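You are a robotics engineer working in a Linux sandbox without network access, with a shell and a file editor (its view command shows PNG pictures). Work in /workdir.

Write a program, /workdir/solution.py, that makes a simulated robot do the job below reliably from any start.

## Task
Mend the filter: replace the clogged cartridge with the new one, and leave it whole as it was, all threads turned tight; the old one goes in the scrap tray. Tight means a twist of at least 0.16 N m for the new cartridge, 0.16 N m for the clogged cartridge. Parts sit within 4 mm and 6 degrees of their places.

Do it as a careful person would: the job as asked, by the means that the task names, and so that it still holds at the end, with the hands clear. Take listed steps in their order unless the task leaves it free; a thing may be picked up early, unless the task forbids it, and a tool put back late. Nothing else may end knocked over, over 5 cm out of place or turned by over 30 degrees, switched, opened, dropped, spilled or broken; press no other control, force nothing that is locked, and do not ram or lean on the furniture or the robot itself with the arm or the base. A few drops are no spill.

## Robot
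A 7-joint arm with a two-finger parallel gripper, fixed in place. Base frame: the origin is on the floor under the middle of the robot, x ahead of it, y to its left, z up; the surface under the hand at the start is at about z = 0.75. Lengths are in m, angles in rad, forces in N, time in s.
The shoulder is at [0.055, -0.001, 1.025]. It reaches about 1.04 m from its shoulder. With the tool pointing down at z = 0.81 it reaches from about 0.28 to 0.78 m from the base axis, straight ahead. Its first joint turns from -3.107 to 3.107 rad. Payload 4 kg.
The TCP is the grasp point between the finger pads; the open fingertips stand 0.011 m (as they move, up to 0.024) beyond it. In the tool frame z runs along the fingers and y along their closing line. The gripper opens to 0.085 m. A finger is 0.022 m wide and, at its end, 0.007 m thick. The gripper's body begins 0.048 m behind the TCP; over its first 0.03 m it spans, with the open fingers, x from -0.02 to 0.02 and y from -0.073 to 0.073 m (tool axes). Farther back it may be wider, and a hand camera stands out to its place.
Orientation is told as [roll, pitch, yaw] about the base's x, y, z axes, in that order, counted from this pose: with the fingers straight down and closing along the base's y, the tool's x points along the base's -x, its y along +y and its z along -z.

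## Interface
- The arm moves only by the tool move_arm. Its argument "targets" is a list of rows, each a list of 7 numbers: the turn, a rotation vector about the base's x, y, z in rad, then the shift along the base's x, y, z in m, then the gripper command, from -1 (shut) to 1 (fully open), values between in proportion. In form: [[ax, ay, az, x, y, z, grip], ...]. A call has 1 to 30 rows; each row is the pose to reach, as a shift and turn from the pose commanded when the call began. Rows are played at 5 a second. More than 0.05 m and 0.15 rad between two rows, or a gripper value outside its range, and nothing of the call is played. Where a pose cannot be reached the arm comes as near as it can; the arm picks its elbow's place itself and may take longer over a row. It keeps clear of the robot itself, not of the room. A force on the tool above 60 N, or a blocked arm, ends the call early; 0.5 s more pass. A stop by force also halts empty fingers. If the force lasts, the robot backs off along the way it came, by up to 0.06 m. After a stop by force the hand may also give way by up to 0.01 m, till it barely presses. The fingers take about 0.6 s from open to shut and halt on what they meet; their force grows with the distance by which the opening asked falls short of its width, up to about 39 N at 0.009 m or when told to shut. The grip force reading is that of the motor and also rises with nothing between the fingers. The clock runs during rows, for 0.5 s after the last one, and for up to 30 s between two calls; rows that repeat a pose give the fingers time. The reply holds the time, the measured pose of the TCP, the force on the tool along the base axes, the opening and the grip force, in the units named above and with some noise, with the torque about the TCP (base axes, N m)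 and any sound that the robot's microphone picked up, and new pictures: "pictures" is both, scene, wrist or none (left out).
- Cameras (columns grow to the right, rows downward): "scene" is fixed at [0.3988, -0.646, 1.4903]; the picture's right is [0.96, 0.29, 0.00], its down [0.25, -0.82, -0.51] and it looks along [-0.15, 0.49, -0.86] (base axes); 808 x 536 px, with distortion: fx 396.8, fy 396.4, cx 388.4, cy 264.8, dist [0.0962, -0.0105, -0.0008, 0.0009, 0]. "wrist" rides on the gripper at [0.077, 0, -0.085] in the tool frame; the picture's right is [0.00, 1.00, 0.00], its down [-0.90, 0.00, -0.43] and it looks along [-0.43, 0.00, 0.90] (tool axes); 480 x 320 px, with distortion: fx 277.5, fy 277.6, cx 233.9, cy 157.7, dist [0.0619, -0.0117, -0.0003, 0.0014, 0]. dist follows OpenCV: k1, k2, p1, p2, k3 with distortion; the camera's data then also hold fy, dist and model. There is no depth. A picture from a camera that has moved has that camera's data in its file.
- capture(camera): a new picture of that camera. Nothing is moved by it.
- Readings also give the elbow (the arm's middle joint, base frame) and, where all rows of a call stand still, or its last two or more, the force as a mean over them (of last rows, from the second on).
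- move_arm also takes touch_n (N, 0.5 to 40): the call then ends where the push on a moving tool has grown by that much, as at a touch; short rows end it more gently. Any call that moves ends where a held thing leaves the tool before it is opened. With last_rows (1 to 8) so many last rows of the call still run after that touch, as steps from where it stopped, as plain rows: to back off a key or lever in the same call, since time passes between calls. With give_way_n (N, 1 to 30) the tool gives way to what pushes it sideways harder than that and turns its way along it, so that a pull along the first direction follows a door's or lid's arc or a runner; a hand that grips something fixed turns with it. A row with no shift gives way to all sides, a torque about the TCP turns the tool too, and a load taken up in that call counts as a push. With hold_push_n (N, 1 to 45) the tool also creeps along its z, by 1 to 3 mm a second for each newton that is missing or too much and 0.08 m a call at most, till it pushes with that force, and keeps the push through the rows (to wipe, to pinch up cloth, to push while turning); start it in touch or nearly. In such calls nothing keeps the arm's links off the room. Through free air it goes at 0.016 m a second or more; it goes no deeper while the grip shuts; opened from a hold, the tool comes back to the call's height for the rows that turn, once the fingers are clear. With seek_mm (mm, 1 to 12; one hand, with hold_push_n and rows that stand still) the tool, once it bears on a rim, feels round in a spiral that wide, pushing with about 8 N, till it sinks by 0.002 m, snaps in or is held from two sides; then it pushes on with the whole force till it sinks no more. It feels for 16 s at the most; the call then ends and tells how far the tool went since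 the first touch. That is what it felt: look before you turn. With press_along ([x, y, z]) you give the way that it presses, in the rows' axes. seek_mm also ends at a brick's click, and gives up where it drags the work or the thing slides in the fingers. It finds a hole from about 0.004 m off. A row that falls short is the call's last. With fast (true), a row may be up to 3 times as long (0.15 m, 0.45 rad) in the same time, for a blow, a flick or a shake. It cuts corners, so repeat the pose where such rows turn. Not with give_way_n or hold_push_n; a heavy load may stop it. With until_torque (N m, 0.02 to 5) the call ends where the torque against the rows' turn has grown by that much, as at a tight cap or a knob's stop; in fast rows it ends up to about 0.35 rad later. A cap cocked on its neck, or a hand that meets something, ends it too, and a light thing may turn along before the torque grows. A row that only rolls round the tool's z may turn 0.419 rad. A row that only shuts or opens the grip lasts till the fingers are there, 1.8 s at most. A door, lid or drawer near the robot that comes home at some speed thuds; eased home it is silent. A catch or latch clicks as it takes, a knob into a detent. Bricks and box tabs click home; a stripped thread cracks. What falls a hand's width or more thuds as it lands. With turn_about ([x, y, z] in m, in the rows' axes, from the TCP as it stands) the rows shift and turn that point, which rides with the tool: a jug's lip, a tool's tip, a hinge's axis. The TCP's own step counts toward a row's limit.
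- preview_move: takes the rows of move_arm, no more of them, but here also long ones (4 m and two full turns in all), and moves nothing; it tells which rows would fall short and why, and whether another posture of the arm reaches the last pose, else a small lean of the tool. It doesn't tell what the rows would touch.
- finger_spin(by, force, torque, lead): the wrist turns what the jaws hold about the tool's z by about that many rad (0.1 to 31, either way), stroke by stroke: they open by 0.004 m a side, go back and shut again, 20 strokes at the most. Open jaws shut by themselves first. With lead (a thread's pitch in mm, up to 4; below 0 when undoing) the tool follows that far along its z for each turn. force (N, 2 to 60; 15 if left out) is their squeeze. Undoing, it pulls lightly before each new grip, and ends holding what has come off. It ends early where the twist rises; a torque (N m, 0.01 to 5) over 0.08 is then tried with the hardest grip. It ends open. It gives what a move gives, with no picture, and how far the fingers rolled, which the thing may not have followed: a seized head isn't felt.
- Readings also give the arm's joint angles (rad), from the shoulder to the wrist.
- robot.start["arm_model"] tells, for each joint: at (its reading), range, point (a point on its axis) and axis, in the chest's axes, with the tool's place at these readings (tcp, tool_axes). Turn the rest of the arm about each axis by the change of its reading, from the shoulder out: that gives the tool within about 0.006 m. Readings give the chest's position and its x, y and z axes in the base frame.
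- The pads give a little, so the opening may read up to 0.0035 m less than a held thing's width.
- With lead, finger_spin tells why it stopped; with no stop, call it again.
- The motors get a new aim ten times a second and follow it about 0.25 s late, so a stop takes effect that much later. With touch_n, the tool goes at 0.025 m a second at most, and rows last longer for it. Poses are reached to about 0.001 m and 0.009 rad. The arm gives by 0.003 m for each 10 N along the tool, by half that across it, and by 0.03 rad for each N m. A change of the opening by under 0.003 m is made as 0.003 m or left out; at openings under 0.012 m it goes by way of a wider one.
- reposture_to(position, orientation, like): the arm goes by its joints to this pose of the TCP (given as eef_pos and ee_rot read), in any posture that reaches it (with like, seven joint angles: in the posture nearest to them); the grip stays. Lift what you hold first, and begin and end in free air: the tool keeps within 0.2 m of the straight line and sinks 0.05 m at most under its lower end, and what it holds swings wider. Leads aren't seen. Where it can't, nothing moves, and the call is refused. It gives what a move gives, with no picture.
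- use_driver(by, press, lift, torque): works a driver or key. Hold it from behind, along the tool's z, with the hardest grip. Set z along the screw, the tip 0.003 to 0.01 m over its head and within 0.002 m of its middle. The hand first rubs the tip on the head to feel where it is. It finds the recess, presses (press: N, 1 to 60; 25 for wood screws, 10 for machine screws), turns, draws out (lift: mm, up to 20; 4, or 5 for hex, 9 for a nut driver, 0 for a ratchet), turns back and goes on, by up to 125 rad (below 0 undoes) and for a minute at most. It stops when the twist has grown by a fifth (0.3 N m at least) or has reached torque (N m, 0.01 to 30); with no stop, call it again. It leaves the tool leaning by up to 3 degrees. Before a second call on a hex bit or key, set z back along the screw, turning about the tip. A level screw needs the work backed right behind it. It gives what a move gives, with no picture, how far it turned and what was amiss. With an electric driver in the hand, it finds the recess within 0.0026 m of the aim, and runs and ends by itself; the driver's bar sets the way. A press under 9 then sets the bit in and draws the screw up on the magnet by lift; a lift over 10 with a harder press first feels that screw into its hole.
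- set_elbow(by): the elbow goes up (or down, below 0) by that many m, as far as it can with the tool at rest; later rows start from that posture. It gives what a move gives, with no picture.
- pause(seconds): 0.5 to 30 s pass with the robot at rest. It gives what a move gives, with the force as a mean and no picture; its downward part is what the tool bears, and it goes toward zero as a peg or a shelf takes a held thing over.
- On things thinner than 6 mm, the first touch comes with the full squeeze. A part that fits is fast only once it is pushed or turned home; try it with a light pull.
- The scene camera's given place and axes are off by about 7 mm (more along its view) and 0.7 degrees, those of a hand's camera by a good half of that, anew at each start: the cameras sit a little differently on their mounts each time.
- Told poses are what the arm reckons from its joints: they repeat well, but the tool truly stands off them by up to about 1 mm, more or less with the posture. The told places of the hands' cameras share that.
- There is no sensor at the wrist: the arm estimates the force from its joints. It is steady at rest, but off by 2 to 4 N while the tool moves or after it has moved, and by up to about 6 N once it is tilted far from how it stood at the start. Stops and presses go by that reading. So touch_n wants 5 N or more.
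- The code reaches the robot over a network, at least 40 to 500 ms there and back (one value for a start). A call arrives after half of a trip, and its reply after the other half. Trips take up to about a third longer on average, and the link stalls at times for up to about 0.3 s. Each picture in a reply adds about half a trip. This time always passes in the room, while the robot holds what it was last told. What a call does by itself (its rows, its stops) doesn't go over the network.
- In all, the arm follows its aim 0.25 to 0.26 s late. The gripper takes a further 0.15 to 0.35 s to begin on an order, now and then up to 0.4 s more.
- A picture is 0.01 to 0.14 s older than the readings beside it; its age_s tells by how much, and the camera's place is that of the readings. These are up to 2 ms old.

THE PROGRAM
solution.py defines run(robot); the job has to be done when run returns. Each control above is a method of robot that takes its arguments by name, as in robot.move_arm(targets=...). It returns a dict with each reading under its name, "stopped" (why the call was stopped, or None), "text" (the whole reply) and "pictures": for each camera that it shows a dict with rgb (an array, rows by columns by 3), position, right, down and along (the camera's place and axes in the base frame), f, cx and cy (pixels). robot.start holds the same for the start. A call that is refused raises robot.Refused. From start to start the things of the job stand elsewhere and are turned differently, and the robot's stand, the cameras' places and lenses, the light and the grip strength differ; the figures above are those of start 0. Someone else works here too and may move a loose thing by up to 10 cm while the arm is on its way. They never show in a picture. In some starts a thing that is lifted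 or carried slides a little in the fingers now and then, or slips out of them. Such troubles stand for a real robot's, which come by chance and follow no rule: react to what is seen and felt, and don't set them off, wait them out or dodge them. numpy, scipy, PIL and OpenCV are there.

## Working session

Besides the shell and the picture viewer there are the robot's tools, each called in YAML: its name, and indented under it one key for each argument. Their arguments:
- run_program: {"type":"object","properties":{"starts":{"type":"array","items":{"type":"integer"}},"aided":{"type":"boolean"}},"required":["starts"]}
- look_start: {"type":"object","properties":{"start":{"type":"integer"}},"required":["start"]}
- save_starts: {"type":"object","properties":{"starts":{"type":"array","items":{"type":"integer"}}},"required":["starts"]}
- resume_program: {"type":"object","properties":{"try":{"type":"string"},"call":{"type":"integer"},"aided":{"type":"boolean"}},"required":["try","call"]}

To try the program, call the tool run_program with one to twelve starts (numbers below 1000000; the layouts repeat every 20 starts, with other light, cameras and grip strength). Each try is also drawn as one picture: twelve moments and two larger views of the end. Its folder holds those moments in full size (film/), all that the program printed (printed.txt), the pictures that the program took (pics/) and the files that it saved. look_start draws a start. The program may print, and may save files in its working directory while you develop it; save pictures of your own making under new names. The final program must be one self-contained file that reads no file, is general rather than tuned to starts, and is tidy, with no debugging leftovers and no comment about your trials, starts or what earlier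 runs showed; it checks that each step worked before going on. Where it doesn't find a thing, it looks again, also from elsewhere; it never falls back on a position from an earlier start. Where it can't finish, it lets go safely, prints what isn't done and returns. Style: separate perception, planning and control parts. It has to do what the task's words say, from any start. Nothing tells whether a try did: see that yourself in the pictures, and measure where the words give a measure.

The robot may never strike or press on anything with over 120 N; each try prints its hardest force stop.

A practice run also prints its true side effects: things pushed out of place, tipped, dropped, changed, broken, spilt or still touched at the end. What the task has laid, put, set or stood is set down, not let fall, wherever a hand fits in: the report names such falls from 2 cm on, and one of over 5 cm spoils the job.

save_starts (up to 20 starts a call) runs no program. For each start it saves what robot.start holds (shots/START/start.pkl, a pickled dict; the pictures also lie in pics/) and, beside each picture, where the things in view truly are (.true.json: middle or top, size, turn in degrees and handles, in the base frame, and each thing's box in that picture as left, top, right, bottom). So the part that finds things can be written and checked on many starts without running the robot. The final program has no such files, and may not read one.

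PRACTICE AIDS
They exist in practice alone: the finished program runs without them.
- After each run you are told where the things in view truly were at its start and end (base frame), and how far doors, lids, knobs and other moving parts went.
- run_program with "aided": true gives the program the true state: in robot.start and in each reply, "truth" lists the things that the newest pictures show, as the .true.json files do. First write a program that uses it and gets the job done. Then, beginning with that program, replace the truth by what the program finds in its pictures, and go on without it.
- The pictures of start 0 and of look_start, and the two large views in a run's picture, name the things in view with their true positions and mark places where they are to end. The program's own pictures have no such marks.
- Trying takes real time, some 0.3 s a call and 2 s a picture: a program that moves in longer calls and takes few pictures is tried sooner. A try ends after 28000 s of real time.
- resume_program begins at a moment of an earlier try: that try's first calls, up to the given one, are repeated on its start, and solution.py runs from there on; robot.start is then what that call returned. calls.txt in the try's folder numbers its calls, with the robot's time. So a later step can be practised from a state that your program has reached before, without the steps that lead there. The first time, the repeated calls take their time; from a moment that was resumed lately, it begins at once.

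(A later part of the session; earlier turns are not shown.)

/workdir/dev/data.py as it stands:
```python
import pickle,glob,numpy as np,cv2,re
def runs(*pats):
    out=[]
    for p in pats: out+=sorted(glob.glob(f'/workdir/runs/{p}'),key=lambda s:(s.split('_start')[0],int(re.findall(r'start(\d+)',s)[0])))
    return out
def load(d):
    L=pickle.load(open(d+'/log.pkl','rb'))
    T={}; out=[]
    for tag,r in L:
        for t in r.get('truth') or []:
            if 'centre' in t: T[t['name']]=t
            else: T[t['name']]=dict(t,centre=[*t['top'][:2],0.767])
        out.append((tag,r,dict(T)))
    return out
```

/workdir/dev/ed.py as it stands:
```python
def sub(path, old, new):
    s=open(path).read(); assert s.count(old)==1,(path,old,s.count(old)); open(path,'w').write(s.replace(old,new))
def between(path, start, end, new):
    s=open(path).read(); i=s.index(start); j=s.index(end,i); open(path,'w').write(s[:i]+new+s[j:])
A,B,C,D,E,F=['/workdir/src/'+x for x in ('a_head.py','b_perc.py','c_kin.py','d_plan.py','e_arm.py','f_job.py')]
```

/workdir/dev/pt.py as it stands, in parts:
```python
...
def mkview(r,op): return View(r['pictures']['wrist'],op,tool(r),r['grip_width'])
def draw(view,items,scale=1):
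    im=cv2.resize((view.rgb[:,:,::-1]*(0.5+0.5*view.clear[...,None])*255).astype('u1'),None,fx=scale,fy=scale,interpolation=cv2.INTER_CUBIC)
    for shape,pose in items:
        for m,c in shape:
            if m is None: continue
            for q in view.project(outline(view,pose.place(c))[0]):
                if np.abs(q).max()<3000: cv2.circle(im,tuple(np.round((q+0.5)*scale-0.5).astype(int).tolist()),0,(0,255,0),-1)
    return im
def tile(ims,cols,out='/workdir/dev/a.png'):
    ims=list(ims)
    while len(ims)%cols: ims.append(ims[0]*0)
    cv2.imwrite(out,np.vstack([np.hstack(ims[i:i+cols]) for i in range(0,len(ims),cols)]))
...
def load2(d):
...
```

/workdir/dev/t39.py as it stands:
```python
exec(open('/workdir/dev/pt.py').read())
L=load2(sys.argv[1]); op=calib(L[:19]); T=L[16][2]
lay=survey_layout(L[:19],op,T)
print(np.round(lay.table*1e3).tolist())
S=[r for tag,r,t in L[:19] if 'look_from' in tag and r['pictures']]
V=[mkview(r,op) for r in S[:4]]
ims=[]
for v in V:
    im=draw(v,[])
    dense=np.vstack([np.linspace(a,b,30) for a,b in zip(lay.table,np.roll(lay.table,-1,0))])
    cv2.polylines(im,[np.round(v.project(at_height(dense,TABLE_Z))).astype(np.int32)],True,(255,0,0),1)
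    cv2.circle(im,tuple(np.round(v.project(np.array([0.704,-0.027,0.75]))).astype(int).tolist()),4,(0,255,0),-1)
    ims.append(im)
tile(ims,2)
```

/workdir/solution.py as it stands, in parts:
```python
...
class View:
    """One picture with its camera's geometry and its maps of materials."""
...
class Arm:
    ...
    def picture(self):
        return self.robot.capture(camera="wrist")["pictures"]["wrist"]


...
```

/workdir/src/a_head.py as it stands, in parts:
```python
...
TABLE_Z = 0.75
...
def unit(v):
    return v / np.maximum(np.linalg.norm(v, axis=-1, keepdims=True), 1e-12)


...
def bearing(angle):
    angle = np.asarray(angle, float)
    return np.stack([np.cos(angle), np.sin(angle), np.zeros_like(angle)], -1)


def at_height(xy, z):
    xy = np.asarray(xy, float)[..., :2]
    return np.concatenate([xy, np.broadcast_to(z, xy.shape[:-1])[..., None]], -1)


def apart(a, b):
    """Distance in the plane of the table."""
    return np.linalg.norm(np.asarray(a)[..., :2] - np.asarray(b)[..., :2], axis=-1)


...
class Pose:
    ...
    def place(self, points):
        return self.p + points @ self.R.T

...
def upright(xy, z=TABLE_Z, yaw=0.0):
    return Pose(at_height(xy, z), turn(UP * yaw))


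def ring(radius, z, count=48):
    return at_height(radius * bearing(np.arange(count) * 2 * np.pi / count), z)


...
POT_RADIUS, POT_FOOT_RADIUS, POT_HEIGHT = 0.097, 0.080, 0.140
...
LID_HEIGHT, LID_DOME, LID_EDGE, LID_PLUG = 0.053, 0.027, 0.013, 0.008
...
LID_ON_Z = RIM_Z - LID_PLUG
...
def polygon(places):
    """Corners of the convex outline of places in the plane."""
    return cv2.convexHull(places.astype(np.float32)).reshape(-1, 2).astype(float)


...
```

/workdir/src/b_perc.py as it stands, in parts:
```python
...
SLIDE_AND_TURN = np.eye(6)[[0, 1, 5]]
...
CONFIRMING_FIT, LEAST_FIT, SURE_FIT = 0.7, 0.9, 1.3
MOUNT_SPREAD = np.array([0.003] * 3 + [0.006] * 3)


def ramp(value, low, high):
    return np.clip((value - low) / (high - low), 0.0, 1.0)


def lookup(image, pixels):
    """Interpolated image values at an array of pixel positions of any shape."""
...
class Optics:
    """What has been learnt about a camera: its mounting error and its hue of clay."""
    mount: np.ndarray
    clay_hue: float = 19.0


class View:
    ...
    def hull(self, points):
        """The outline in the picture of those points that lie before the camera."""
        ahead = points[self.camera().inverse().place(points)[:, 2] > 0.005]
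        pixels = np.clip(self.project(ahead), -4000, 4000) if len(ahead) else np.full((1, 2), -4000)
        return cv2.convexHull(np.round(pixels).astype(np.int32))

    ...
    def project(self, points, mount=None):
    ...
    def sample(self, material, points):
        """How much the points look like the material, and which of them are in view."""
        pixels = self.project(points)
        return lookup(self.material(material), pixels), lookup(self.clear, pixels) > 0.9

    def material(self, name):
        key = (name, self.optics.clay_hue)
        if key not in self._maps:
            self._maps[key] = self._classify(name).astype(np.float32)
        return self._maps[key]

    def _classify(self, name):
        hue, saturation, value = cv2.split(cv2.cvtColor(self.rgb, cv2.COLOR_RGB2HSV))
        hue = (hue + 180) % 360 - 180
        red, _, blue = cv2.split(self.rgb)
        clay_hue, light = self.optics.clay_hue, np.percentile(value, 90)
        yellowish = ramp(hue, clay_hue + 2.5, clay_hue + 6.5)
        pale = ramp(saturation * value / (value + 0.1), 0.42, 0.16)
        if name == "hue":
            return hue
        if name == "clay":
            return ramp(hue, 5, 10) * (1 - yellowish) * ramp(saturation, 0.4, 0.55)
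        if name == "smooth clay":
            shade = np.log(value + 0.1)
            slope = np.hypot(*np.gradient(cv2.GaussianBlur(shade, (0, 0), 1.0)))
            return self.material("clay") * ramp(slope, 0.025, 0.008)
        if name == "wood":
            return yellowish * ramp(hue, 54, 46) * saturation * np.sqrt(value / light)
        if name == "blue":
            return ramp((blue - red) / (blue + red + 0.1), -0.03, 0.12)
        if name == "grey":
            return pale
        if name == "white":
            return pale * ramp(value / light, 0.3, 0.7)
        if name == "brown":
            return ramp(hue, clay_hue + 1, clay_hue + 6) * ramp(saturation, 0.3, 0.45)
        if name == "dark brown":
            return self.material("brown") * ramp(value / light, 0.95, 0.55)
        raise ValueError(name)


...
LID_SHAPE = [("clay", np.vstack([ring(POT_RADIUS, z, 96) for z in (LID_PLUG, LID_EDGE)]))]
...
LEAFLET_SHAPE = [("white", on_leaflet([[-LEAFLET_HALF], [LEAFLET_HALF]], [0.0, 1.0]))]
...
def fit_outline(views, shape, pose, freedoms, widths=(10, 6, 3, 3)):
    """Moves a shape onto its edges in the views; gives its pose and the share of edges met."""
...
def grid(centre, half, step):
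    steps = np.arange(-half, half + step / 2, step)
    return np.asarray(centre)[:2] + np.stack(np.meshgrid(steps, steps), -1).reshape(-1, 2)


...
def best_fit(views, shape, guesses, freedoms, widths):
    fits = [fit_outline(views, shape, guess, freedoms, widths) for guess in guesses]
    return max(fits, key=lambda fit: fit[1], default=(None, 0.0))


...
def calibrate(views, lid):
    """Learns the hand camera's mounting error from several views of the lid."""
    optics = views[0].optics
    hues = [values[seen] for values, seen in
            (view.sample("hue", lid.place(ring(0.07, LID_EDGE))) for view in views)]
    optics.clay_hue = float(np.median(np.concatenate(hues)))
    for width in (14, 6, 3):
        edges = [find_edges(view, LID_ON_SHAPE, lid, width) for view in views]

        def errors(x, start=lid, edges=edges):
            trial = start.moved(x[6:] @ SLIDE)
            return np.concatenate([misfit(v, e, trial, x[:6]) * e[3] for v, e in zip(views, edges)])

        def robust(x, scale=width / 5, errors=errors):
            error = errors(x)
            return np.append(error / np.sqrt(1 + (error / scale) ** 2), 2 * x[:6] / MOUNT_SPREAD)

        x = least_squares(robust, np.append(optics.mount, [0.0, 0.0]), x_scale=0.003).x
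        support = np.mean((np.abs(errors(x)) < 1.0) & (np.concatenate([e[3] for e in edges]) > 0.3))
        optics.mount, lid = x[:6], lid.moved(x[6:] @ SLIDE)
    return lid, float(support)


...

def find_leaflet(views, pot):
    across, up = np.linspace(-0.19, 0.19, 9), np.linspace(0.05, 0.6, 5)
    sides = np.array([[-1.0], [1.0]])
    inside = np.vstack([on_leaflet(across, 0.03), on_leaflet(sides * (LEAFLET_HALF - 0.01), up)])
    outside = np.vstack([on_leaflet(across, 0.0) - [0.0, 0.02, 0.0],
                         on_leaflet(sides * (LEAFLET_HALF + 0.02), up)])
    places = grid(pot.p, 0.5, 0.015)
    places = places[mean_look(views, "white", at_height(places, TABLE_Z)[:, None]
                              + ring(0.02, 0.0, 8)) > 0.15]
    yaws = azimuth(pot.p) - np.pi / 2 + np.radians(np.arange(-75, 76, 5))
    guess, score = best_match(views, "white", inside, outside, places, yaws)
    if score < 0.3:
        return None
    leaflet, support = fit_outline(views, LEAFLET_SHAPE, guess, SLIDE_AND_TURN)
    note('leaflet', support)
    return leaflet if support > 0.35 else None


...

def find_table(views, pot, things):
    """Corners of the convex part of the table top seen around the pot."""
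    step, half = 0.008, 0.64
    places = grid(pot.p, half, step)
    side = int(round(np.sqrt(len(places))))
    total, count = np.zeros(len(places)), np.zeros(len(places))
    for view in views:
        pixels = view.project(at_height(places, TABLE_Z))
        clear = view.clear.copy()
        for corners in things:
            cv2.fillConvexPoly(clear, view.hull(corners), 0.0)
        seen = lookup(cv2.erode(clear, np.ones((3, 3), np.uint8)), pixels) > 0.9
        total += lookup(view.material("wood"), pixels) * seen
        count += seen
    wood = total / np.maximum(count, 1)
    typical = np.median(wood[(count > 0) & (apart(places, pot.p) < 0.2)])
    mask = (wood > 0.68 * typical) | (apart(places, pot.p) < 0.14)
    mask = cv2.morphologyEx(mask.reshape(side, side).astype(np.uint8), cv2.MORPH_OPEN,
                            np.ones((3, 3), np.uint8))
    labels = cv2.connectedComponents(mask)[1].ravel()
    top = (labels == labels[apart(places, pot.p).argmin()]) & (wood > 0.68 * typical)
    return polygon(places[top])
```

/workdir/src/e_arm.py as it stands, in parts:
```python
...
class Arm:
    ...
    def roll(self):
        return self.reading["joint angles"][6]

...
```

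View /workdir/dev/a.png

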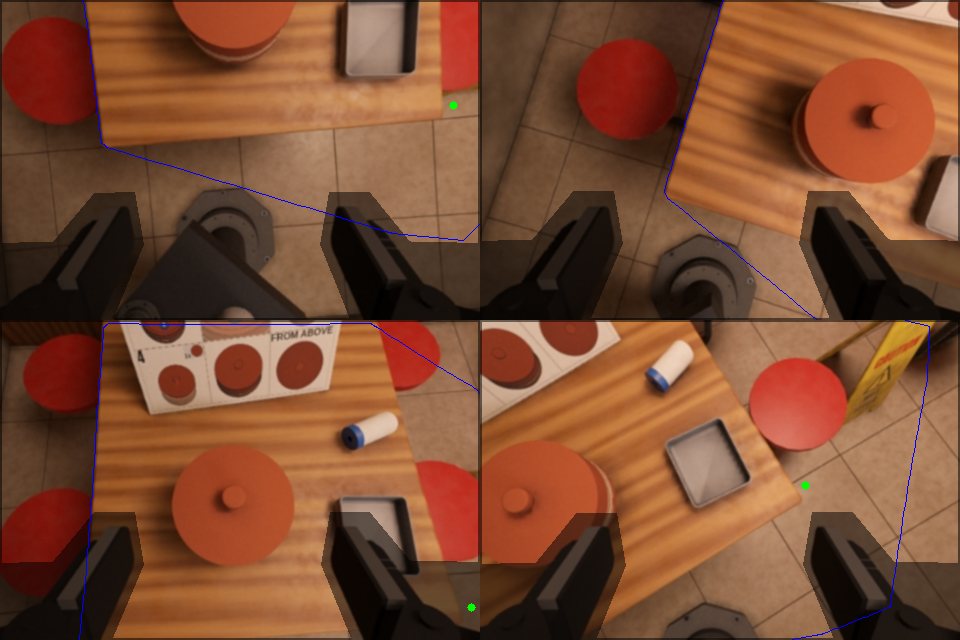

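```bash
cd /workdir; cat > dev/mksurv.py <<'E'
# caches the four overviews with calibration for every logged survey
exec(open('/workdir/dev/pt.py').read())
import glob, os, multiprocessing as mp
cv2.setNumThreads(1)
os.makedirs('/workdir/dev/surv',exist_ok=True)
def one(d):
    out='/workdir/dev/surv/'+d.split('/')[-1]+'.pkl'
    if os.path.exists(out): return
    L=load2(d)
    S=[(r,T) for tag,r,T in L[:22] if (tag.endswith('survey') or 'look_from' in tag or tag.endswith('survey/look')) and r['pictures']]
    if len(S)<6: return
    op=Optics(np.zeros(6)); T=S[5][1]
    V=[mkview(r,op) for r,_ in S[:6]]
    lid,sup=calibrate(V,upright(T['clay filter lid']['centre'],0.882))
    if sup<0.7: return
    leaf=find_leaflet(V[:4],upright(lid.p))
    R=[{k:r[k] for k in ('pictures','eef_pos','ee_rot','grip_width')} for r,_ in S[:6]]
    pickle.dump(dict(R=R,mount=op.mount,hue=op.clay_hue,lid=lid.p,leaf=leaf and (leaf.p,leaf.R),T=T),open(out,'wb'))
with mp.Pool() as p: p.map(one,sorted(d[:-9] for d in glob.glob('runs/0*/log2.pkl')))
E
python dev/mksurv.py; ls dev/surv | wc -l; cat >> dev/pt.py <<'E'
def surv(path):
    s=pickle.load(open(path,'rb')); op=Optics(s['mount'],s['hue'])
    V=[mkview(r,op) for r in s['R']]; lid=upright(s['lid'],LID_ON_Z); pot=upright(lid.p); leaf=s['leaf'] and Pose(*s['leaf'])
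    things=[np.vstack([lid.place(LID_SHAPE[0][1]), pot.place(ring(0.08, 0.0))])]+([leaf.place(LEAFLET_SHAPE[0][1])] if leaf else [])
    return V,pot,leaf,things,s['T']
E
cat > dev/t40.py <<'E'
exec(open('/workdir/dev/pt.py').read())
import glob,collections
A=collections.defaultdict(list)
for f in sorted(glob.glob('dev/surv/*.pkl')):
    V,pot,leaf,things,T=surv(f); t=find_table(V[:4],pot,things)
    n=int(f.split('start')[1][:-4]); A[n%20].append('%d:%.2f'%(n,cv2.contourArea(t.astype('f4'))))
for k in sorted(A): print(k,' '.join(A[k]))
E
python dev/t40.py
```

```text
150
0 20:0.45 60:0.46 80:0.46 200:0.46 220:0.46 220:0.46 240:0.45 260:0.46 300:0.46
1 21:0.46 61:0.46 81:0.46 201:0.45 221:0.46 241:0.46 261:0.46 301:0.46
2 2:0.46 2:0.46 42:0.46 62:0.47 102:0.46 122:0.44 202:0.47 222:0.46 242:0.45 262:0.45 302:0.45
3 43:0.44 63:0.44 103:0.45 123:0.43 203:0.44 223:0.44 243:0.45 263:0.43 303:0.44
4 64:0.42 64:0.42 204:0.42 224:0.40 244:0.42 304:0.42
5 65:0.41 205:0.41 225:0.41 245:0.41 305:0.41 325:0.41 345:0.41
6 66:0.51 66:0.51 206:0.51 226:0.50 246:0.51 306:0.52
7 67:0.46 207:0.46 227:0.47 247:0.46 307:0.46
8 8:0.47 8:0.47 8:0.47 68:0.49 108:0.50 128:0.47 208:0.50 228:0.50 248:0.50 308:0.50
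9 69:0.50 109:0.49 129:0.49 209:0.50 229:0.50 249:0.49 309:0.49
10 70:0.48 110:0.46 130:0.46 210:0.49 230:0.46 250:0.49 310:0.47
11 71:0.51 111:0.66 131:0.50 211:0.51 211:0.51 231:0.50 251:0.52 311:0.51
12 72:0.46 212:0.45 232:0.45 252:0.46 272:0.46 312:0.47
13 73:0.49 113:0.49 133:0.49 213:0.48 213:0.49 233:0.49 253:0.49 313:0.49
14 74:0.50 214:0.50 234:0.51 234:0.51 234:0.51 254:0.50 274:0.51 294:0.51 314:0.73 334:0.51
15 75:0.44 135:0.44 215:0.44 235:0.44 255:0.44 315:0.44
16 76:0.47 216:0.48 216:0.47 236:0.47 256:0.47 316:0.46
17 77:0.57 117:0.57 137:0.56 217:0.57 237:0.56 257:0.56 257:0.56 277:0.57 317:0.57 337:0.57
18 78:0.49 218:0.48 238:0.48 258:0.48 318:0.49
19 79:0.48 139:0.48 219:0.48 239:0.48 259:0.48 319:0.48
```

```bash
cd /workdir; cat > dev/t41.py <<'E'
exec(open('/workdir/dev/pt.py').read())
import glob
def maps(views,pot,things,step=0.008,half=0.64):
    places=grid(pot.p,half,step); side=int(round(np.sqrt(len(places))))
    tot=np.zeros((len(places),4)); cnt=np.zeros(len(places))
    for view in views:
        px=view.project(at_height(places,TABLE_Z)); clear=view.clear.copy()
        for c in things: cv2.fillConvexPoly(clear,view.hull(c),0.0)
        seen=lookup(cv2.erode(clear,np.ones((3,3),np.uint8)),px)>0.9
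        tot+=np.column_stack([lookup(view.rgb,px),lookup(view.material('wood'),px)])*seen[:,None]; cnt+=seen
    m=(tot/np.maximum(cnt,1)[:,None]); typ=np.median(m[(cnt>0)&(apart(places,pot.p)<0.2),3])
    return m.reshape(side,side,4),typ
ims=[]
for n in sys.argv[1:]:
    V,pot,leaf,things,T=surv(glob.glob('dev/surv/*start%s.pkl'%n)[0]); m,typ=maps(V[:4],pot,things)
    rgb=(m[...,2::-1]*255).astype('u1'); w=cv2.applyColorMap(np.clip(m[...,3]/typ*170,0,255).astype('u1'),cv2.COLORMAP_JET)
    im=cv2.resize(np.hstack([rgb,w]),None,fx=1.5,fy=1.5); cv2.putText(im,n,(3,14),0,0.5,(255,255,255)); ims.append(im)
tile(ims,3)
E
python dev/t41.py 314 111 257 300 305 306 310 312 316 243 224 122
```

```text
(no output)
```

View /workdir/dev/a.png

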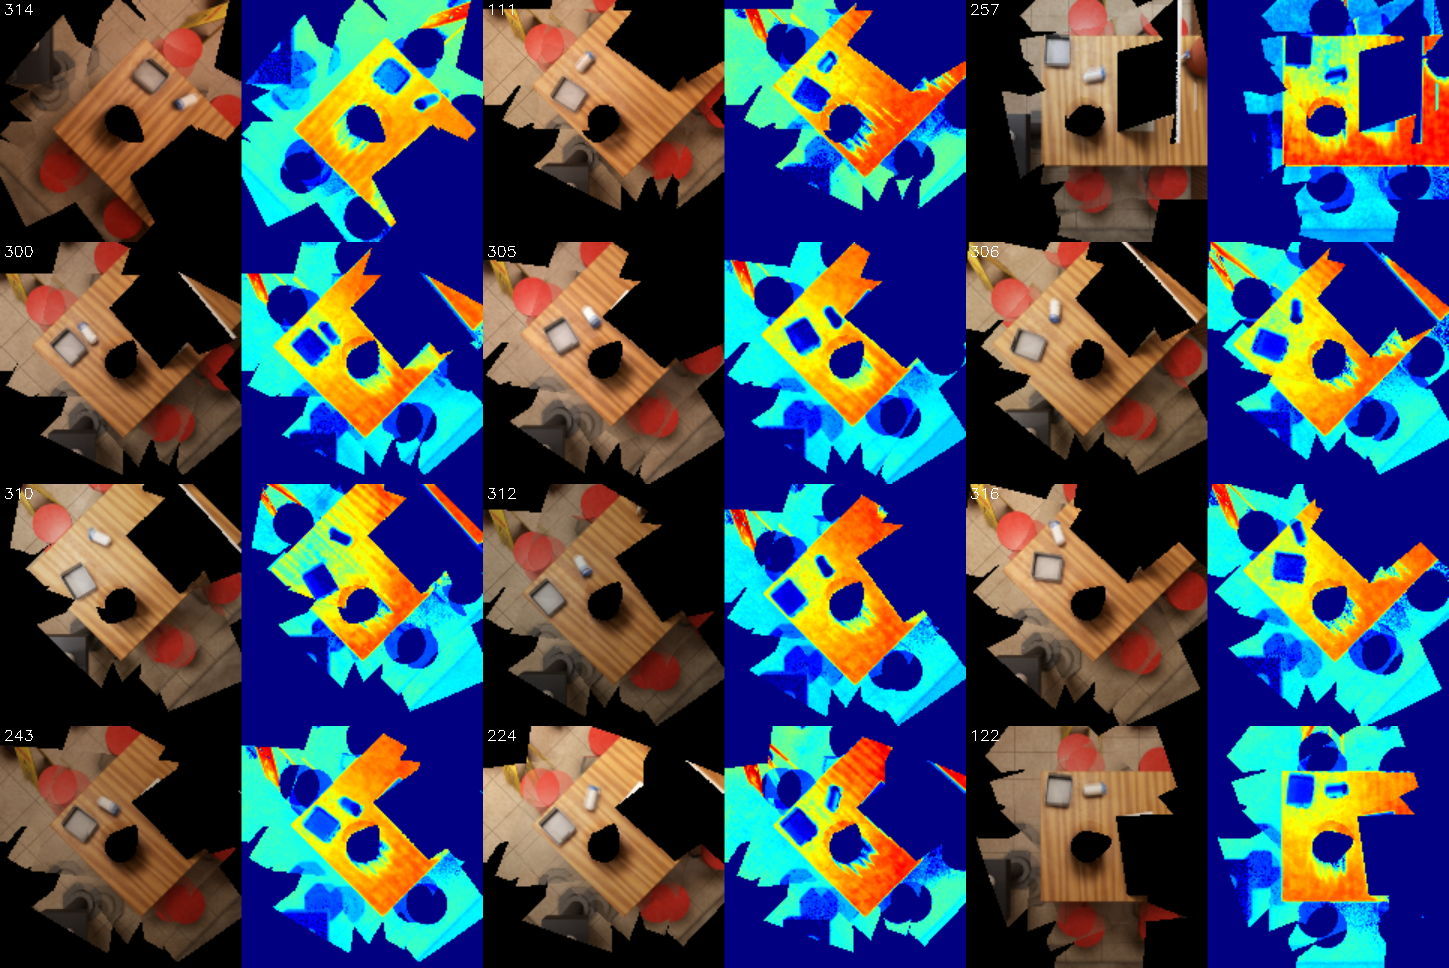

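```bash
cd /workdir; cat > /tmp/e.py <<'E'
exec(open('/workdir/dev/ed.py').read())
s=open(B).read(); i=s.index('def find_table(views, pot, things):')
s=s[:i]+'''def map_wood(views, places, things):
    """How much the places on the table's level look like wood; nan where none is seen."""
    total, count = np.zeros(len(places)), np.zeros(len(places))
    for view in views:
        pixels = view.project(at_height(places, TABLE_Z))
        clear = view.clear.copy()
        for corners in things:
            cv2.fillConvexPoly(clear, view.hull(corners), 0.0)
        seen = lookup(cv2.erode(clear, np.ones((3, 3), np.uint8)), pixels) > 0.9
        total += lookup(view.material("wood"), pixels) * seen
        count += seen
    return np.where(count > 0, total / np.maximum(count, 1), np.nan)


def table_sides(wood, offsets, step):
    """The long straight edges, at right angles to each other, at which a map of wood falls off.

    Gives each as its outward normal and its distance from the middle of the map.
    """
    fall = -2 * np.nan_to_num(np.stack(np.gradient(wood)[::-1], -1)).reshape(-1, 2)
    steep = np.linalg.norm(fall, axis=1) > 0.12
    fall, offsets, best = fall[steep], offsets[steep], []
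    for yaw in np.radians(np.arange(0, 90, 0.5)):
        sides = []
        for normal in bearing(yaw + np.arange(4) * np.pi / 2)[:, :2]:
            evidence = ramp(fall @ normal, 0.12, 0.25) * (unit(fall) @ normal > 0.9)
            bins = np.round(np.maximum(offsets @ normal, 0.0) / step).astype(int)
            lengths = np.convolve(np.bincount(bins, evidence * (bins * step > POT_FOOT_RADIUS), 2),
                                  [step / 2] * 2, "valid")
            sides.append((lengths.max(), normal, (lengths.argmax() + 0.5) * step))
        best = max(best, sides, key=lambda found: sum(side[0] for side in found))
    note('sides', *[(length, distance) for length, _, distance in best])
    return [(normal, distance) for length, normal, distance in best if length > 0.2]


def find_table(views, pot, things):
    """Corners of the convex part of the table top seen around the pot."""
    step = 0.008
    places = grid(pot.p, 0.64, step)
    square, off_pot = (int(round(np.sqrt(len(places)))), -1), apart(places, pot.p)
    wood = map_wood(views, places, things)
    wood /= np.nanmedian(wood[off_pot < 0.2])
    top = wood > 0.68
    for normal, distance in table_sides(wood.reshape(square), places - pot.p[:2], step):
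        top &= (places - pot.p[:2]) @ normal < distance
    mask = cv2.morphologyEx((top | (off_pot < 0.14)).reshape(square).astype(np.uint8),
                            cv2.MORPH_OPEN, np.ones((3, 3), np.uint8))
    labels = cv2.connectedComponents(mask)[1].ravel()
    return polygon(places[top & (labels == labels[off_pot.argmin()])])
'''
open(B,'w').write(s)
E
python /tmp/e.py; cat > dev/t42.py <<'E'
exec(open('/workdir/dev/pt.py').read())
import glob,collections
A=collections.defaultdict(list); N=[]
def note(tag,*a,**k): N.append(a)
for f in sorted(glob.glob('dev/surv/*.pkl')):
    V,pot,leaf,things,T=surv(f); t0=time.process_time(); t=find_table(V[:4],pot,things); dt=time.process_time()-t0
    n=int(f.split('start')[1][:-4]); s=np.array(N[-1]); s=np.roll(s,-int(s[:,0].argmin()),0)
    A[n%20].append((n,cv2.contourArea(t.astype('f4')),s))
np.set_printoptions(precision=2)
for k in sorted(A):
    S=np.array([a[2] for a in A[k]]); ar=np.array([a[1] for a in A[k]])
    print(k,'area %.2f-%.2f'%(ar.min(),ar.max()),'weakest %.2f-%.2f'%(S[:,0,0].min(),S[:,0,0].max()),'others>=%.2f'%S[:,1:,0].min(),'dist',np.median(S[:,1:,1],0),'spread',np.ptp(S[:,1:,1],axis=0), [(a[0],round(a[2][0,1],2)) for a in A[k] if a[2][0,0]>0.2])
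print(dt)
E
python dev/t42.py
```

```text
0 area 0.44-0.45 weakest 0.10-0.14 others>=0.52 dist [0.29 0.28 0.4 ] spread [0. 0. 0.] []
1 area 0.44-0.45 weakest 0.08-0.10 others>=0.44 dist [0.29 0.24 0.4 ] spread [0. 0. 0.] []
2 area 0.42-0.46 weakest 0.09-0.14 others>=0.53 dist [0.29 0.24 0.4 ] spread [0.   0.01 0.  ] []
3 area 0.43-0.44 weakest 0.06-0.09 others>=0.35 dist [0.34 0.19 0.35] spread [0.01 0.   0.  ] []
4 area 0.39-0.42 weakest 0.12-0.15 others>=0.38 dist [0.34 0.2  0.35] spread [0.   0.   0.01] []
5 area 0.40-0.41 weakest 0.08-0.10 others>=0.35 dist [0.27 0.21 0.42] spread [0.01 0.   0.01] []
6 area 0.50-0.51 weakest 0.10-0.12 others>=0.47 dist [0.27 0.29 0.43] spread [0. 0. 0.] []
7 area 0.45-0.45 weakest 0.10-0.13 others>=0.44 dist [0.34 0.24 0.36] spread [0. 0. 0.] []
8 area 0.22-0.49 weakest 0.16-0.29 others>=0.47 dist [0.31 0.21 0.39] spread [0. 0. 0.] [(8, np.float64(0.11)), (8, np.float64(0.11)), (8, np.float64(0.11)), (128, np.float64(0.11))]
9 area 0.49-0.50 weakest 0.08-0.11 others>=0.55 dist [0.3  0.24 0.4 ] spread [0.   0.01 0.  ] []
10 area 0.44-0.47 weakest 0.16-0.18 others>=0.34 dist [0.21 0.21 0.48] spread [0.01 0.   0.01] []
11 area 0.50-0.51 weakest 0.09-0.11 others>=0.46 dist [0.29 0.14 0.4 ] spread [0. 0. 0.] []
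12 area 0.45-0.46 weakest 0.07-0.10 others>=0.37 dist [0.34 0.27 0.35] spread [0.01 0.   0.01] []
13 area 0.47-0.48 weakest 0.08-0.10 others>=0.43 dist [0.32 0.26 0.37] spread [0.01 0.   0.01] []
14 area 0.49-0.50 weakest 0.06-0.10 others>=0.46 dist [0.29 0.23 0.4 ] spread [0. 0. 0.] []
15 area 0.43-0.44 weakest 0.08-0.10 others>=0.41 dist [0.32 0.25 0.38] spread [0. 0. 0.] []
16 area 0.46-0.47 weakest 0.07-0.15 others>=0.38 dist [0.24 0.2  0.45] spread [0. 0. 0.] []
17 area 0.52-0.56 weakest 0.10-0.35 others>=0.45 dist [0.24 0.24 0.45] spread [0.01 0.   0.  ] [(77, np.float64(0.56)), (137, np.float64(0.57)), (217, np.float64(0.56)), (237, np.float64(0.56)), (257, np.float64(0.57))]
18 area 0.47-0.48 weakest 0.08-0.10 others>=0.49 dist [0.32 0.2  0.38] spread [0.01 0.   0.  ] []
19 area 0.47-0.47 weakest 0.11-0.13 others>=0.53 dist [0.28 0.22 0.41] spread [0. 0. 0.] []
0.14956827900000036
```

```bash
cd /workdir; cat > /tmp/e.py <<'E'
exec(open('/workdir/dev/ed.py').read())
sub(B,'''    for normal, distance in table_sides(wood.reshape(square), places - pot.p[:2], step):
        top &= (places - pot.p[:2]) @ normal < distance
''','''    beyond = [offsets @ normal > distance
              for normal, distance in table_sides(wood.reshape(square), offsets, step)]
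    for outside in beyond:
        strip = wood[outside & (np.sum(beyond, axis=0) == 1)]
        if (strip < 0.8).sum() > (strip > 0.8).sum():
            top &= ~outside
''')
sub(B,'''    square, off_pot = (int(round(np.sqrt(len(places)))), -1), apart(places, pot.p)
''','''    offsets, off_pot = places - pot.p[:2], apart(places, pot.p)
    square = (int(round(np.sqrt(len(places)))), -1)
''')
sub(B,'''    """Corners of the convex part of the table top seen around the pot."""
''','''    """Corners of the convex part of the table top seen around the pot.

    Its sides keep out a floor that looks like wood in warm light.
    """
''')
E
python /tmp/e.py; python dev/t42.py | cut -c1-42; python dev/t39.py runs/046_start314
```

```text
0 area 0.44-0.45 weakest 0.10-0.14 others>
1 area 0.44-0.45 weakest 0.08-0.10 others>
2 area 0.42-0.46 weakest 0.09-0.14 others>
3 area 0.43-0.44 weakest 0.06-0.09 others>
4 area 0.39-0.42 weakest 0.12-0.15 others>
5 area 0.40-0.41 weakest 0.08-0.10 others>
6 area 0.50-0.51 weakest 0.10-0.12 others>
7 area 0.45-0.45 weakest 0.10-0.13 others>
8 area 0.46-0.49 weakest 0.16-0.29 others>
9 area 0.49-0.50 weakest 0.08-0.11 others>
10 area 0.44-0.47 weakest 0.16-0.18 others
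11 area 0.50-0.51 weakest 0.09-0.11 others
12 area 0.45-0.46 weakest 0.07-0.10 others
13 area 0.47-0.48 weakest 0.08-0.10 others
14 area 0.49-0.50 weakest 0.06-0.10 others
15 area 0.43-0.44 weakest 0.08-0.10 others
16 area 0.46-0.47 weakest 0.07-0.15 others
17 area 0.55-0.56 weakest 0.10-0.35 others
18 area 0.47-0.48 weakest 0.08-0.10 others
19 area 0.47-0.47 weakest 0.11-0.13 others
0.1207911260000003
[[1146.0, 469.0], [1114.0, 509.0], [714.0, 973.0], [698.0, 973.0], [682.0, 957.0], [274.0, 549.0], [210.0, 485.0], [194.0, 469.0], [194.0, 445.0], [210.0, 429.0], [618.0, 21.0], [650.0, -11.0], [658.0, -19.0], [674.0, -19.0], [1034.0, 341.0], [1098.0, 405.0], [1146.0, 453.0]]
```

View /workdir/dev/a.png

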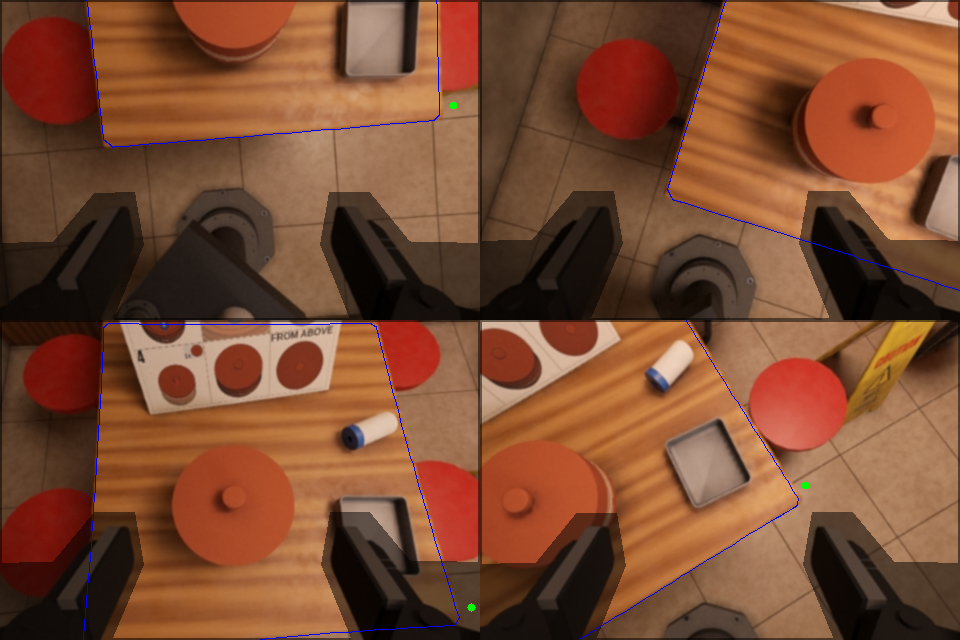

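```bash
cd /workdir; cat > dev/t43.py <<'E'
exec(open('/workdir/dev/pt.py').read())
import glob
R=[]
for f in sorted(glob.glob('dev/surv/*.pkl')):
    V,pot,leaf,things,T=surv(f); v=V[0]
    c=np.median(lookup(v.rgb,v.project(upright(pot.p,LID_ON_Z).place(ring(0.06,LID_EDGE+0.004)))),0)
    raw=np.asarray(pickle.load(open(f,'rb'))['R'][4]['pictures']['wrist']['rgb'],'f4')
    q=V[4].project(upright(pot.p,LID_ON_Z).place(ring(0.06,LID_EDGE+0.004))); hp=raw-cv2.GaussianBlur(raw,(0,0),2)
    R.append([c[0],np.log(c[0]/c[1]),np.log(c[2]/c[1]),v.optics.clay_hue,lookup(hp,q).std()])
R=np.array(R); np.set_printoptions(precision=3)
print('R, log R/G, log B/G, hue, noise'); print(R.mean(0),R.std(0)); print(R.min(0),R.max(0)); print(np.corrcoef(R.T))
E
python dev/t43.py
```

```text
R, log R/G, log B/G, hue, noise
[ 0.73   0.675 -0.532 18.013  1.028] [0.072 0.057 0.04  1.026 0.405]
[ 0.571  0.532 -0.616 15.73   0.45 ] [ 0.909  0.836 -0.404 21.221  1.977]
[[ 1.    -0.43   0.243  0.426 -0.113]
 [-0.43   1.    -0.653 -0.871  0.148]
 [ 0.243 -0.653  1.     0.241 -0.131]
 [ 0.426 -0.871  0.241  1.    -0.09 ]
 [-0.113  0.148 -0.131 -0.09   1.   ]]
```

```bash
cd /workdir; cat > dev/stress.py <<'E'
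# replays logged runs and repeats every perception call on spoiled pictures with the current code
exec(open('/workdir/dev/pt.py').read())
import glob, multiprocessing as mp, zlib, io, contextlib, warnings
warnings.simplefilter('ignore')
cv2.setNumThreads(1)
NEWNS=globals()
class End(BaseException): pass
class Fake:
    class Refused(Exception): pass
    def __init__(s,L):
        s.L=L; s.i=0; s.start=s.dec(L[0][3])
    def dec(s,r): return dict(r,pictures={c:dict(p,rgb=cv2.imdecode(p['rgb'],1)) for c,p in r['pictures'].items()})
    def __getattr__(s,name):
        def call(**kw):
            s.i+=1
            if s.i>=len(s.L) or s.L[s.i][1]!=name: raise End()
            return s.dec(s.L[s.i][3])
        return call
def one(job):
    d,seed=job
    rng=np.random.default_rng(zlib.crc32(d.encode())+seed)
    a=rng.uniform(0,2*np.pi); gain=np.exp(AMP*np.array([np.cos(a),0,np.sin(a)]))*rng.uniform(0.85,1.15); blur=rng.uniform(0.01,0.7); noise=rng.uniform(0,2)
    ns={'__name__':'old'}; sys.modules['old']=type(sys)('old')
    src=open(d+'/solution.py').read().split('# ---- development')[0]
    exec(src,ns); ns['note']=lambda *a,**k:None; ns['CALLS']=[0]
    robot=Fake(pickle.load(open(d+'/log2.pkl','rb'))); out=[]; state={'op':Optics(np.zeros(6)),'depth':0}; notes=[]
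    NEWNS['note']=lambda tag,*a,**k: notes.append((tag,[round(float(x),2) for x in a if isinstance(x,(float,np.floating))]))
    init=ns['View'].__init__
    def vinit(self,picture,*a,**k):
        init(self,picture,*a,**k)
        im=cv2.GaussianBlur(np.asarray(picture['rgb'],'f4'),(0,0),blur)*gain+rng.normal(0,noise,picture['rgb'].shape)
        self.spoilt=cv2.GaussianBlur(np.clip(im,0,255).astype('f4')/255,(0,0),0.7); self.spoilt_maps={}
    ns['View'].__init__=vinit
    def conv(x):
        if isinstance(x,ns['View']):
            v=View.__new__(View); v.__dict__.update(x.__dict__); v.rgb=x.spoilt; v._maps=x.spoilt_maps; v.optics=state['op']; return v
        if isinstance(x,list) and x and isinstance(x[0],ns['View']): return [conv(v) for v in x]
        return x
    def wrapf(name):
        f=ns[name]
        def g(*a,**k):
            if state['depth']: return f(*a,**k)
            state['depth']=1; r=f(*a,**k); state['depth']=0; notes.clear()
            q=NEWNS[name](*map(conv,a),**k); msg=None
            if name=='calibrate':
                if q[1]<0.85 or apart(q[0].p,r[0].p)>0.0015: msg='support %.2f'%q[1]
            elif name=='find_table':
                ar=cv2.contourArea(q.astype('f4'))/cv2.contourArea(r.astype('f4'))
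                if not 0.88<ar<1.06: msg='area %.2f'%ar
            elif name=='guess_disc':
                if q[0] is None or apart(q[0].p,r[0].p)>0.05: msg='other disc'
            elif (q is None)!=(r is None): msg='lost' if q is None else 'gained'
            elif q is not None:
                e=np.linalg.norm(q.p-r.p)
                if e>(0.02 if name=='find_leaflet' else 0.004): msg='moved %.0f'%(e*1e3)
            if msg: out.append('%d %s %s %s'%(robot.i,name,msg,notes[-2:]))
            return r
        ns[name]=g
    for n in 'guess_disc find_round calibrate find_leaflet find_table find_tray find_cartridge find_lid find_on_stud find_stud find_held'.split(): wrapf(n)
    try:
        with contextlib.redirect_stdout(io.StringIO()): ns['run'](robot)
    except End: out.append('replay ended at %d/%d'%(robot.i,len(robot.L)))
    return d[5:],seed,np.round(gain,2),round(blur,1),round(noise,1),out
AMP=float(sys.argv[1])
jobs=[(d,s) for a in sys.argv[3:] for d in sorted(glob.glob('runs/'+a+'*')) for s in eval(sys.argv[2])]
with mp.Pool() as p:
    for r in p.imap_unordered(one,jobs):
        if r[-1]: print(*r[:-1]); print('\n'.join('    '+o for o in r[-1][:6]),flush=True)
print('done',len(jobs))
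E
time timeout 570 python dev/stress.py 0.08 "[0]" 045 046 2>&1 | cut -c1-170
```

```text
045_start310 0 [1.  1.  1.1] 0.2 1.8
    16 find_table area 0.87 [('sides', [])]
046_start313 0 [1.  0.9 0.9] 0.2 1.5
    16 find_leaflet moved 281 [('leaflet', [0.45])]
046_start314 0 [1.  0.9 0.9] 0.1 0.2
    16 find_leaflet lost []
    16 find_table area 0.67 [('sides', [])]
    16 find_tray lost [('tray', [0.0]), ('tray', [0.0])]
046_start337 0 [0.9 0.9 0.9] 0.6 1.1
    36 find_held moved 4 [('held', [0.82, 0.79, 0.79, 0.76])]
done 24
real	3m8.011s
user	6m5.395s
sys	0m1.464s
```

```bash
cd /workdir; cp -r src src_v2; cat > /tmp/e.py <<'E'
exec(open('/workdir/dev/ed.py').read())
sub(B,'''    """What has been learnt about a camera: its mounting error and its hue of clay."""
    mount: np.ndarray
    clay_hue: float = 19.0
''','''    """What has been learnt about a camera: its mounting error and its colour balance."""
    mount: np.ndarray
    balance: tuple = (1.0, 1.0, 1.0)
''')
sub(B,"key = (name, self.optics.clay_hue)","key = (name, self.optics.balance)")
sub(B,'''        hue, saturation, value = cv2.split(cv2.cvtColor(self.rgb, cv2.COLOR_RGB2HSV))
        hue = (hue + 180) % 360 - 180
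        red, _, blue = cv2.split(self.rgb)
        clay_hue, light = self.optics.clay_hue, np.percentile(value, 90)
        yellowish = ramp(hue, clay_hue + 2.5, clay_hue + 6.5)
        pale = ramp(saturation * value / (value + 0.1), 0.42, 0.16)
        if name == "hue":
            return hue
''','''        rgb = self.rgb * np.float32(self.optics.balance)
        hue, saturation, value = cv2.split(cv2.cvtColor(rgb, cv2.COLOR_RGB2HSV))
        hue, light = (hue + 180) % 360 - 180, np.percentile(value, 90)
        yellowish = ramp(hue, CLAY_HUE + 2.5, CLAY_HUE + 6.5)
        pale = ramp(saturation * value / (value + 0.1), 0.42, 0.16)
''')
sub(B,'''        if name == "blue":
''','''        if name == "blue":
            red, _, blue = cv2.split(np.minimum(rgb, min(self.optics.balance)))   # glare is white
''')
sub(B,"ramp(hue, clay_hue + 1, clay_hue + 6)","ramp(hue, CLAY_HUE + 1, CLAY_HUE + 6)")
sub(B,'''MOUNT_SPREAD = np.array([0.003] * 3 + [0.006] * 3)
''','''MOUNT_SPREAD = np.array([0.003] * 3 + [0.006] * 3)
CLAY_COLOUR, CLAY_HUE = np.array([1.96, 1.0, 0.587]), 18.0
''')
sub(B,'''    """Learns the hand camera's mounting error from several views of the lid."""
    optics = views[0].optics
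    hues = [values[seen] for values, seen in
            (view.sample("hue", lid.place(ring(0.07, LID_EDGE))) for view in views)]
    optics.clay_hue = float(np.median(np.concatenate(hues)))
''','''    """Learns the hand camera's colour balance and mounting error from views of the lid."""
    optics, colours = views[0].optics, []
    for view in views:
        pixels = view.project(lid.place(ring(0.07, LID_EDGE)))
        colours.append(lookup(view.rgb, pixels)[lookup(view.clear, pixels) > 0.9] + 1e-3)
    colours = np.vstack(colours)
    optics.balance = tuple(map(float, CLAY_COLOUR / np.median(colours / colours[:, 1:2], axis=0)))
''')
E
python /tmp/e.py
sed -i "s/hue=op.clay_hue/hue=op.balance/" dev/mkresume.py dev/mksurv.py; rm -r dev/surv; python dev/mksurv.py; ls dev/surv | wc -l; python dev/t42.py | cut -c1-50 | tr '\n' ';'; python - <<'E'
import pickle,glob,numpy as np
b=np.array([pickle.load(open(f,'rb'))['hue'] for f in glob.glob('/workdir/dev/surv/*.pkl')]); print(b.mean(0),b.min(0),b.max(0))
print('no leaflet',[f for f in glob.glob('/workdir/dev/surv/*.pkl') if pickle.load(open(f,'rb'))['leaf'] is None])
E
time timeout 400 python dev/stress.py 0.08 "[0]" 045 046 2>&1 | cut -c1-170
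```

```text
150
0 area 0.44-0.45 weakest 0.11-0.13 others>=0.51 di;1 area 0.44-0.45 weakest 0.08-0.10 others>=0.45 di;2 area 0.42-0.47 weakest 0.09-0.14 others>=0.53 di;3 area 0.42-0.44 weakest 0.07-0.11 others>=0.34 di;4 area 0.39-0.42 weakest 0.12-0.22 others>=0.38 di;5 area 0.40-0.41 weakest 0.09-0.10 others>=0.35 di;6 area 0.46-0.51 weakest 0.08-0.12 others>=0.47 di;7 area 0.45-0.45 weakest 0.09-0.13 others>=0.44 di;8 area 0.46-0.50 weakest 0.17-0.30 others>=0.47 di;9 area 0.49-0.50 weakest 0.09-0.12 others>=0.57 di;10 area 0.45-0.47 weakest 0.16-0.19 others>=0.32 d;11 area 0.50-0.51 weakest 0.07-0.11 others>=0.47 d;12 area 0.44-0.45 weakest 0.07-0.10 others>=0.37 d;13 area 0.47-0.48 weakest 0.08-0.13 others>=0.44 d;14 area 0.49-0.50 weakest 0.06-0.11 others>=0.45 d;15 area 0.28-0.44 weakest 0.08-0.41 others>=0.41 d;16 area 0.46-0.47 weakest 0.08-0.15 others>=0.39 d;17 area 0.55-0.56 weakest 0.10-0.35 others>=0.46 d;18 area 0.47-0.48 weakest 0.08-0.09 others>=0.49 d;19 area 0.47-0.47 weakest 0.11-0.13 others>=0.53 d;0.10591087099999896;[0.99700313 1.         1.00409947] [0.85277469 1.         0.87981428] [1.14275084 1.         1.091169  ]
no leaflet ['/workdir/dev/surv/033_start235.pkl']
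045_start308 0 [1.  1.1 1.1] 0.3 1.0
    0 guess_disc other disc []
046_start316 0 [1. 1. 1.] 0.2 1.2
    0 guess_disc other disc []
046_start314 0 [1.  0.9 0.9] 0.1 0.2
    16 find_table area 0.68 [('sides', [])]
done 24
real	2m39.829s
user	5m12.416s
sys	0m1.356s
```

```bash
cd /workdir; cat > dev/t44.py <<'E'
exec(open('/workdir/dev/pt.py').read())
import glob, multiprocessing as mp
cv2.setNumThreads(1)
bm=best_match
def one(f):
    global best_match,note
    N=[]
    def best_match(*a,**k):
        r=bm(*a,**k); N.append(r); return r
    S=[]
    note=lambda tag,*a,**k: S.append(round(a[0],2))
    V,pot,leaf,things,T=surv(f); l=find_leaflet(V[:4],pot)
    return f[9:-4],round(N[0][1],2),S,l and (np.round(l.p[:2]*1e3),round(np.degrees(np.arctan2(l.R[1,0],l.R[0,0])))),np.round(V[0].optics.balance,2)
with mp.Pool() as p: R=p.map(one,sorted(glob.glob('dev/surv/*.pkl')))
for r in sorted(R,key=lambda r:r[1])[:4]: print(r)
print()
for r in sorted(R,key=lambda r:max(r[2],default=0))[:6]: print(r)
import collections
G=collections.defaultdict(list)
for r in R:
    if r[3]: G[int(r[0].split('start')[1])%20].append((r[0],*r[3][0],r[3][1]))
for k,g in G.items():
    a=np.array([x[1:] for x in g]); m=np.median(a,0)
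    for x,e in zip(g,a-m):
        if np.hypot(*e[:2])>15 or abs(e[2])>4: print('off',x[0],e)
V,pot,leaf,things,T=surv('dev/surv/033_start235.pkl')
tile([draw(v,[]) for v in V[:4]]+[cv2.cvtColor((v.material('white')*255).astype('u1'),cv2.COLOR_GRAY2BGR) for v in V[:4]],4)
cv2.imwrite('dev/a.png',cv2.resize(cv2.imread('dev/a.png'),None,fx=0.7,fy=0.7))
E
python dev/t44.py
```

```text
('033_start235', 0.53, [0.21], None, array([1.1, 1. , 0.9]))
('023_start75', 0.63, [0.73], (array([ 455., -559.]), -136), array([1.1, 1. , 1. ]))
('029_start224', 0.66, [0.82], (array([ 468., -589.]), -139), array([1.1, 1. , 1. ]))
('033_start237', 0.66, [0.7], (array([ 663., -246.]), -89), array([1.1, 1. , 0.9]))

('033_start235', 0.53, [0.21], None, array([1.1, 1. , 0.9]))
('023_start77', 0.82, [0.68], (array([ 662., -248.]), -89), array([1., 1., 1.]))
('044_start277', 0.83, [0.68], (array([ 661., -248.]), -89), array([1., 1., 1.]))
('028_start217', 0.82, [0.69], (array([ 661., -247.]), -89), array([1., 1., 1.]))
('044_start257', 0.73, [0.69], (array([ 662., -246.]), -89), array([1.1, 1. , 0.9]))
('046_start317', 0.82, [0.69], (array([ 661., -247.]), -89), array([1., 1., 1.]))
```

View /workdir/dev/a.png

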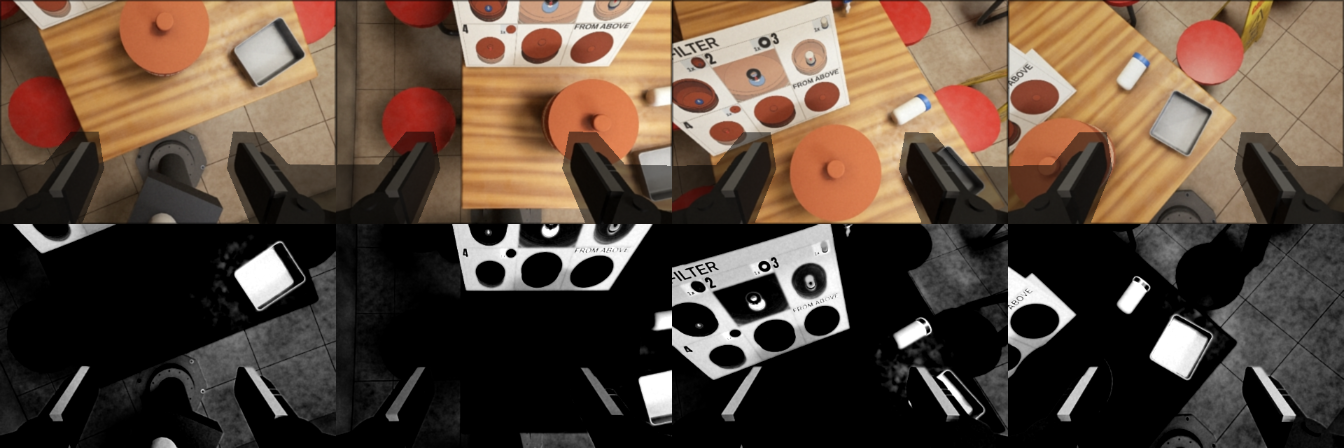

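```bash
cd /workdir; cat > /tmp/e.py <<'E'
exec(open('/workdir/dev/ed.py').read())
sub(B,'''    leaflet, support = fit_outline(views, LEAFLET_SHAPE, guess, SLIDE_AND_TURN)
    note('leaflet', support)
    return leaflet if support > 0.35 else None
''','''    yaws = np.arctan2(guess.R[1, 0], guess.R[0, 0]) + np.radians(np.arange(-10, 11, 2))
    closer, _ = best_match(views, "white", inside, outside, grid(guess.p, 0.06, 0.005), yaws)
    leaflet, support = best_fit(views, LEAFLET_SHAPE, [guess, closer], SLIDE_AND_TURN,
                                (16, 10, 6, 3, 3))
    note('leaflet', support)
    return leaflet if support > 0.35 else closer
''')
sub(B,'''def find_leaflet(views, pot):
''','''def find_leaflet(views, pot):
    """The leaflet on its stand, which the arm has to keep clear of, or None."""
''')
E
python /tmp/e.py; python dev/t44.py
```

```text
('033_start235', 0.53, [0.26], (array([ -92., -455.]), 144), array([1.1, 1. , 0.9]))
('023_start75', 0.63, [0.73], (array([ 455., -559.]), -136), array([1.1, 1. , 1. ]))
('029_start224', 0.66, [0.82], (array([ 468., -589.]), -139), array([1.1, 1. , 1. ]))
('033_start237', 0.66, [0.7], (array([ 663., -246.]), -89), array([1.1, 1. , 0.9]))

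('033_start235', 0.53, [0.26], (array([ -92., -455.]), 144), array([1.1, 1. , 0.9]))
('023_start77', 0.82, [0.68], (array([ 662., -248.]), -89), array([1., 1., 1.]))
('028_start217', 0.82, [0.68], (array([ 661., -247.]), -89), array([1., 1., 1.]))
('044_start277', 0.83, [0.68], (array([ 661., -248.]), -89), array([1., 1., 1.]))
('044_start257', 0.73, [0.69], (array([ 662., -246.]), -89), array([1.1, 1. , 0.9]))
('024_start117', 0.83, [0.7], (array([ 663., -247.]), -89), array([0.9, 1. , 1. ]))
off 033_start235 [-546.5  104.   279.5]
```

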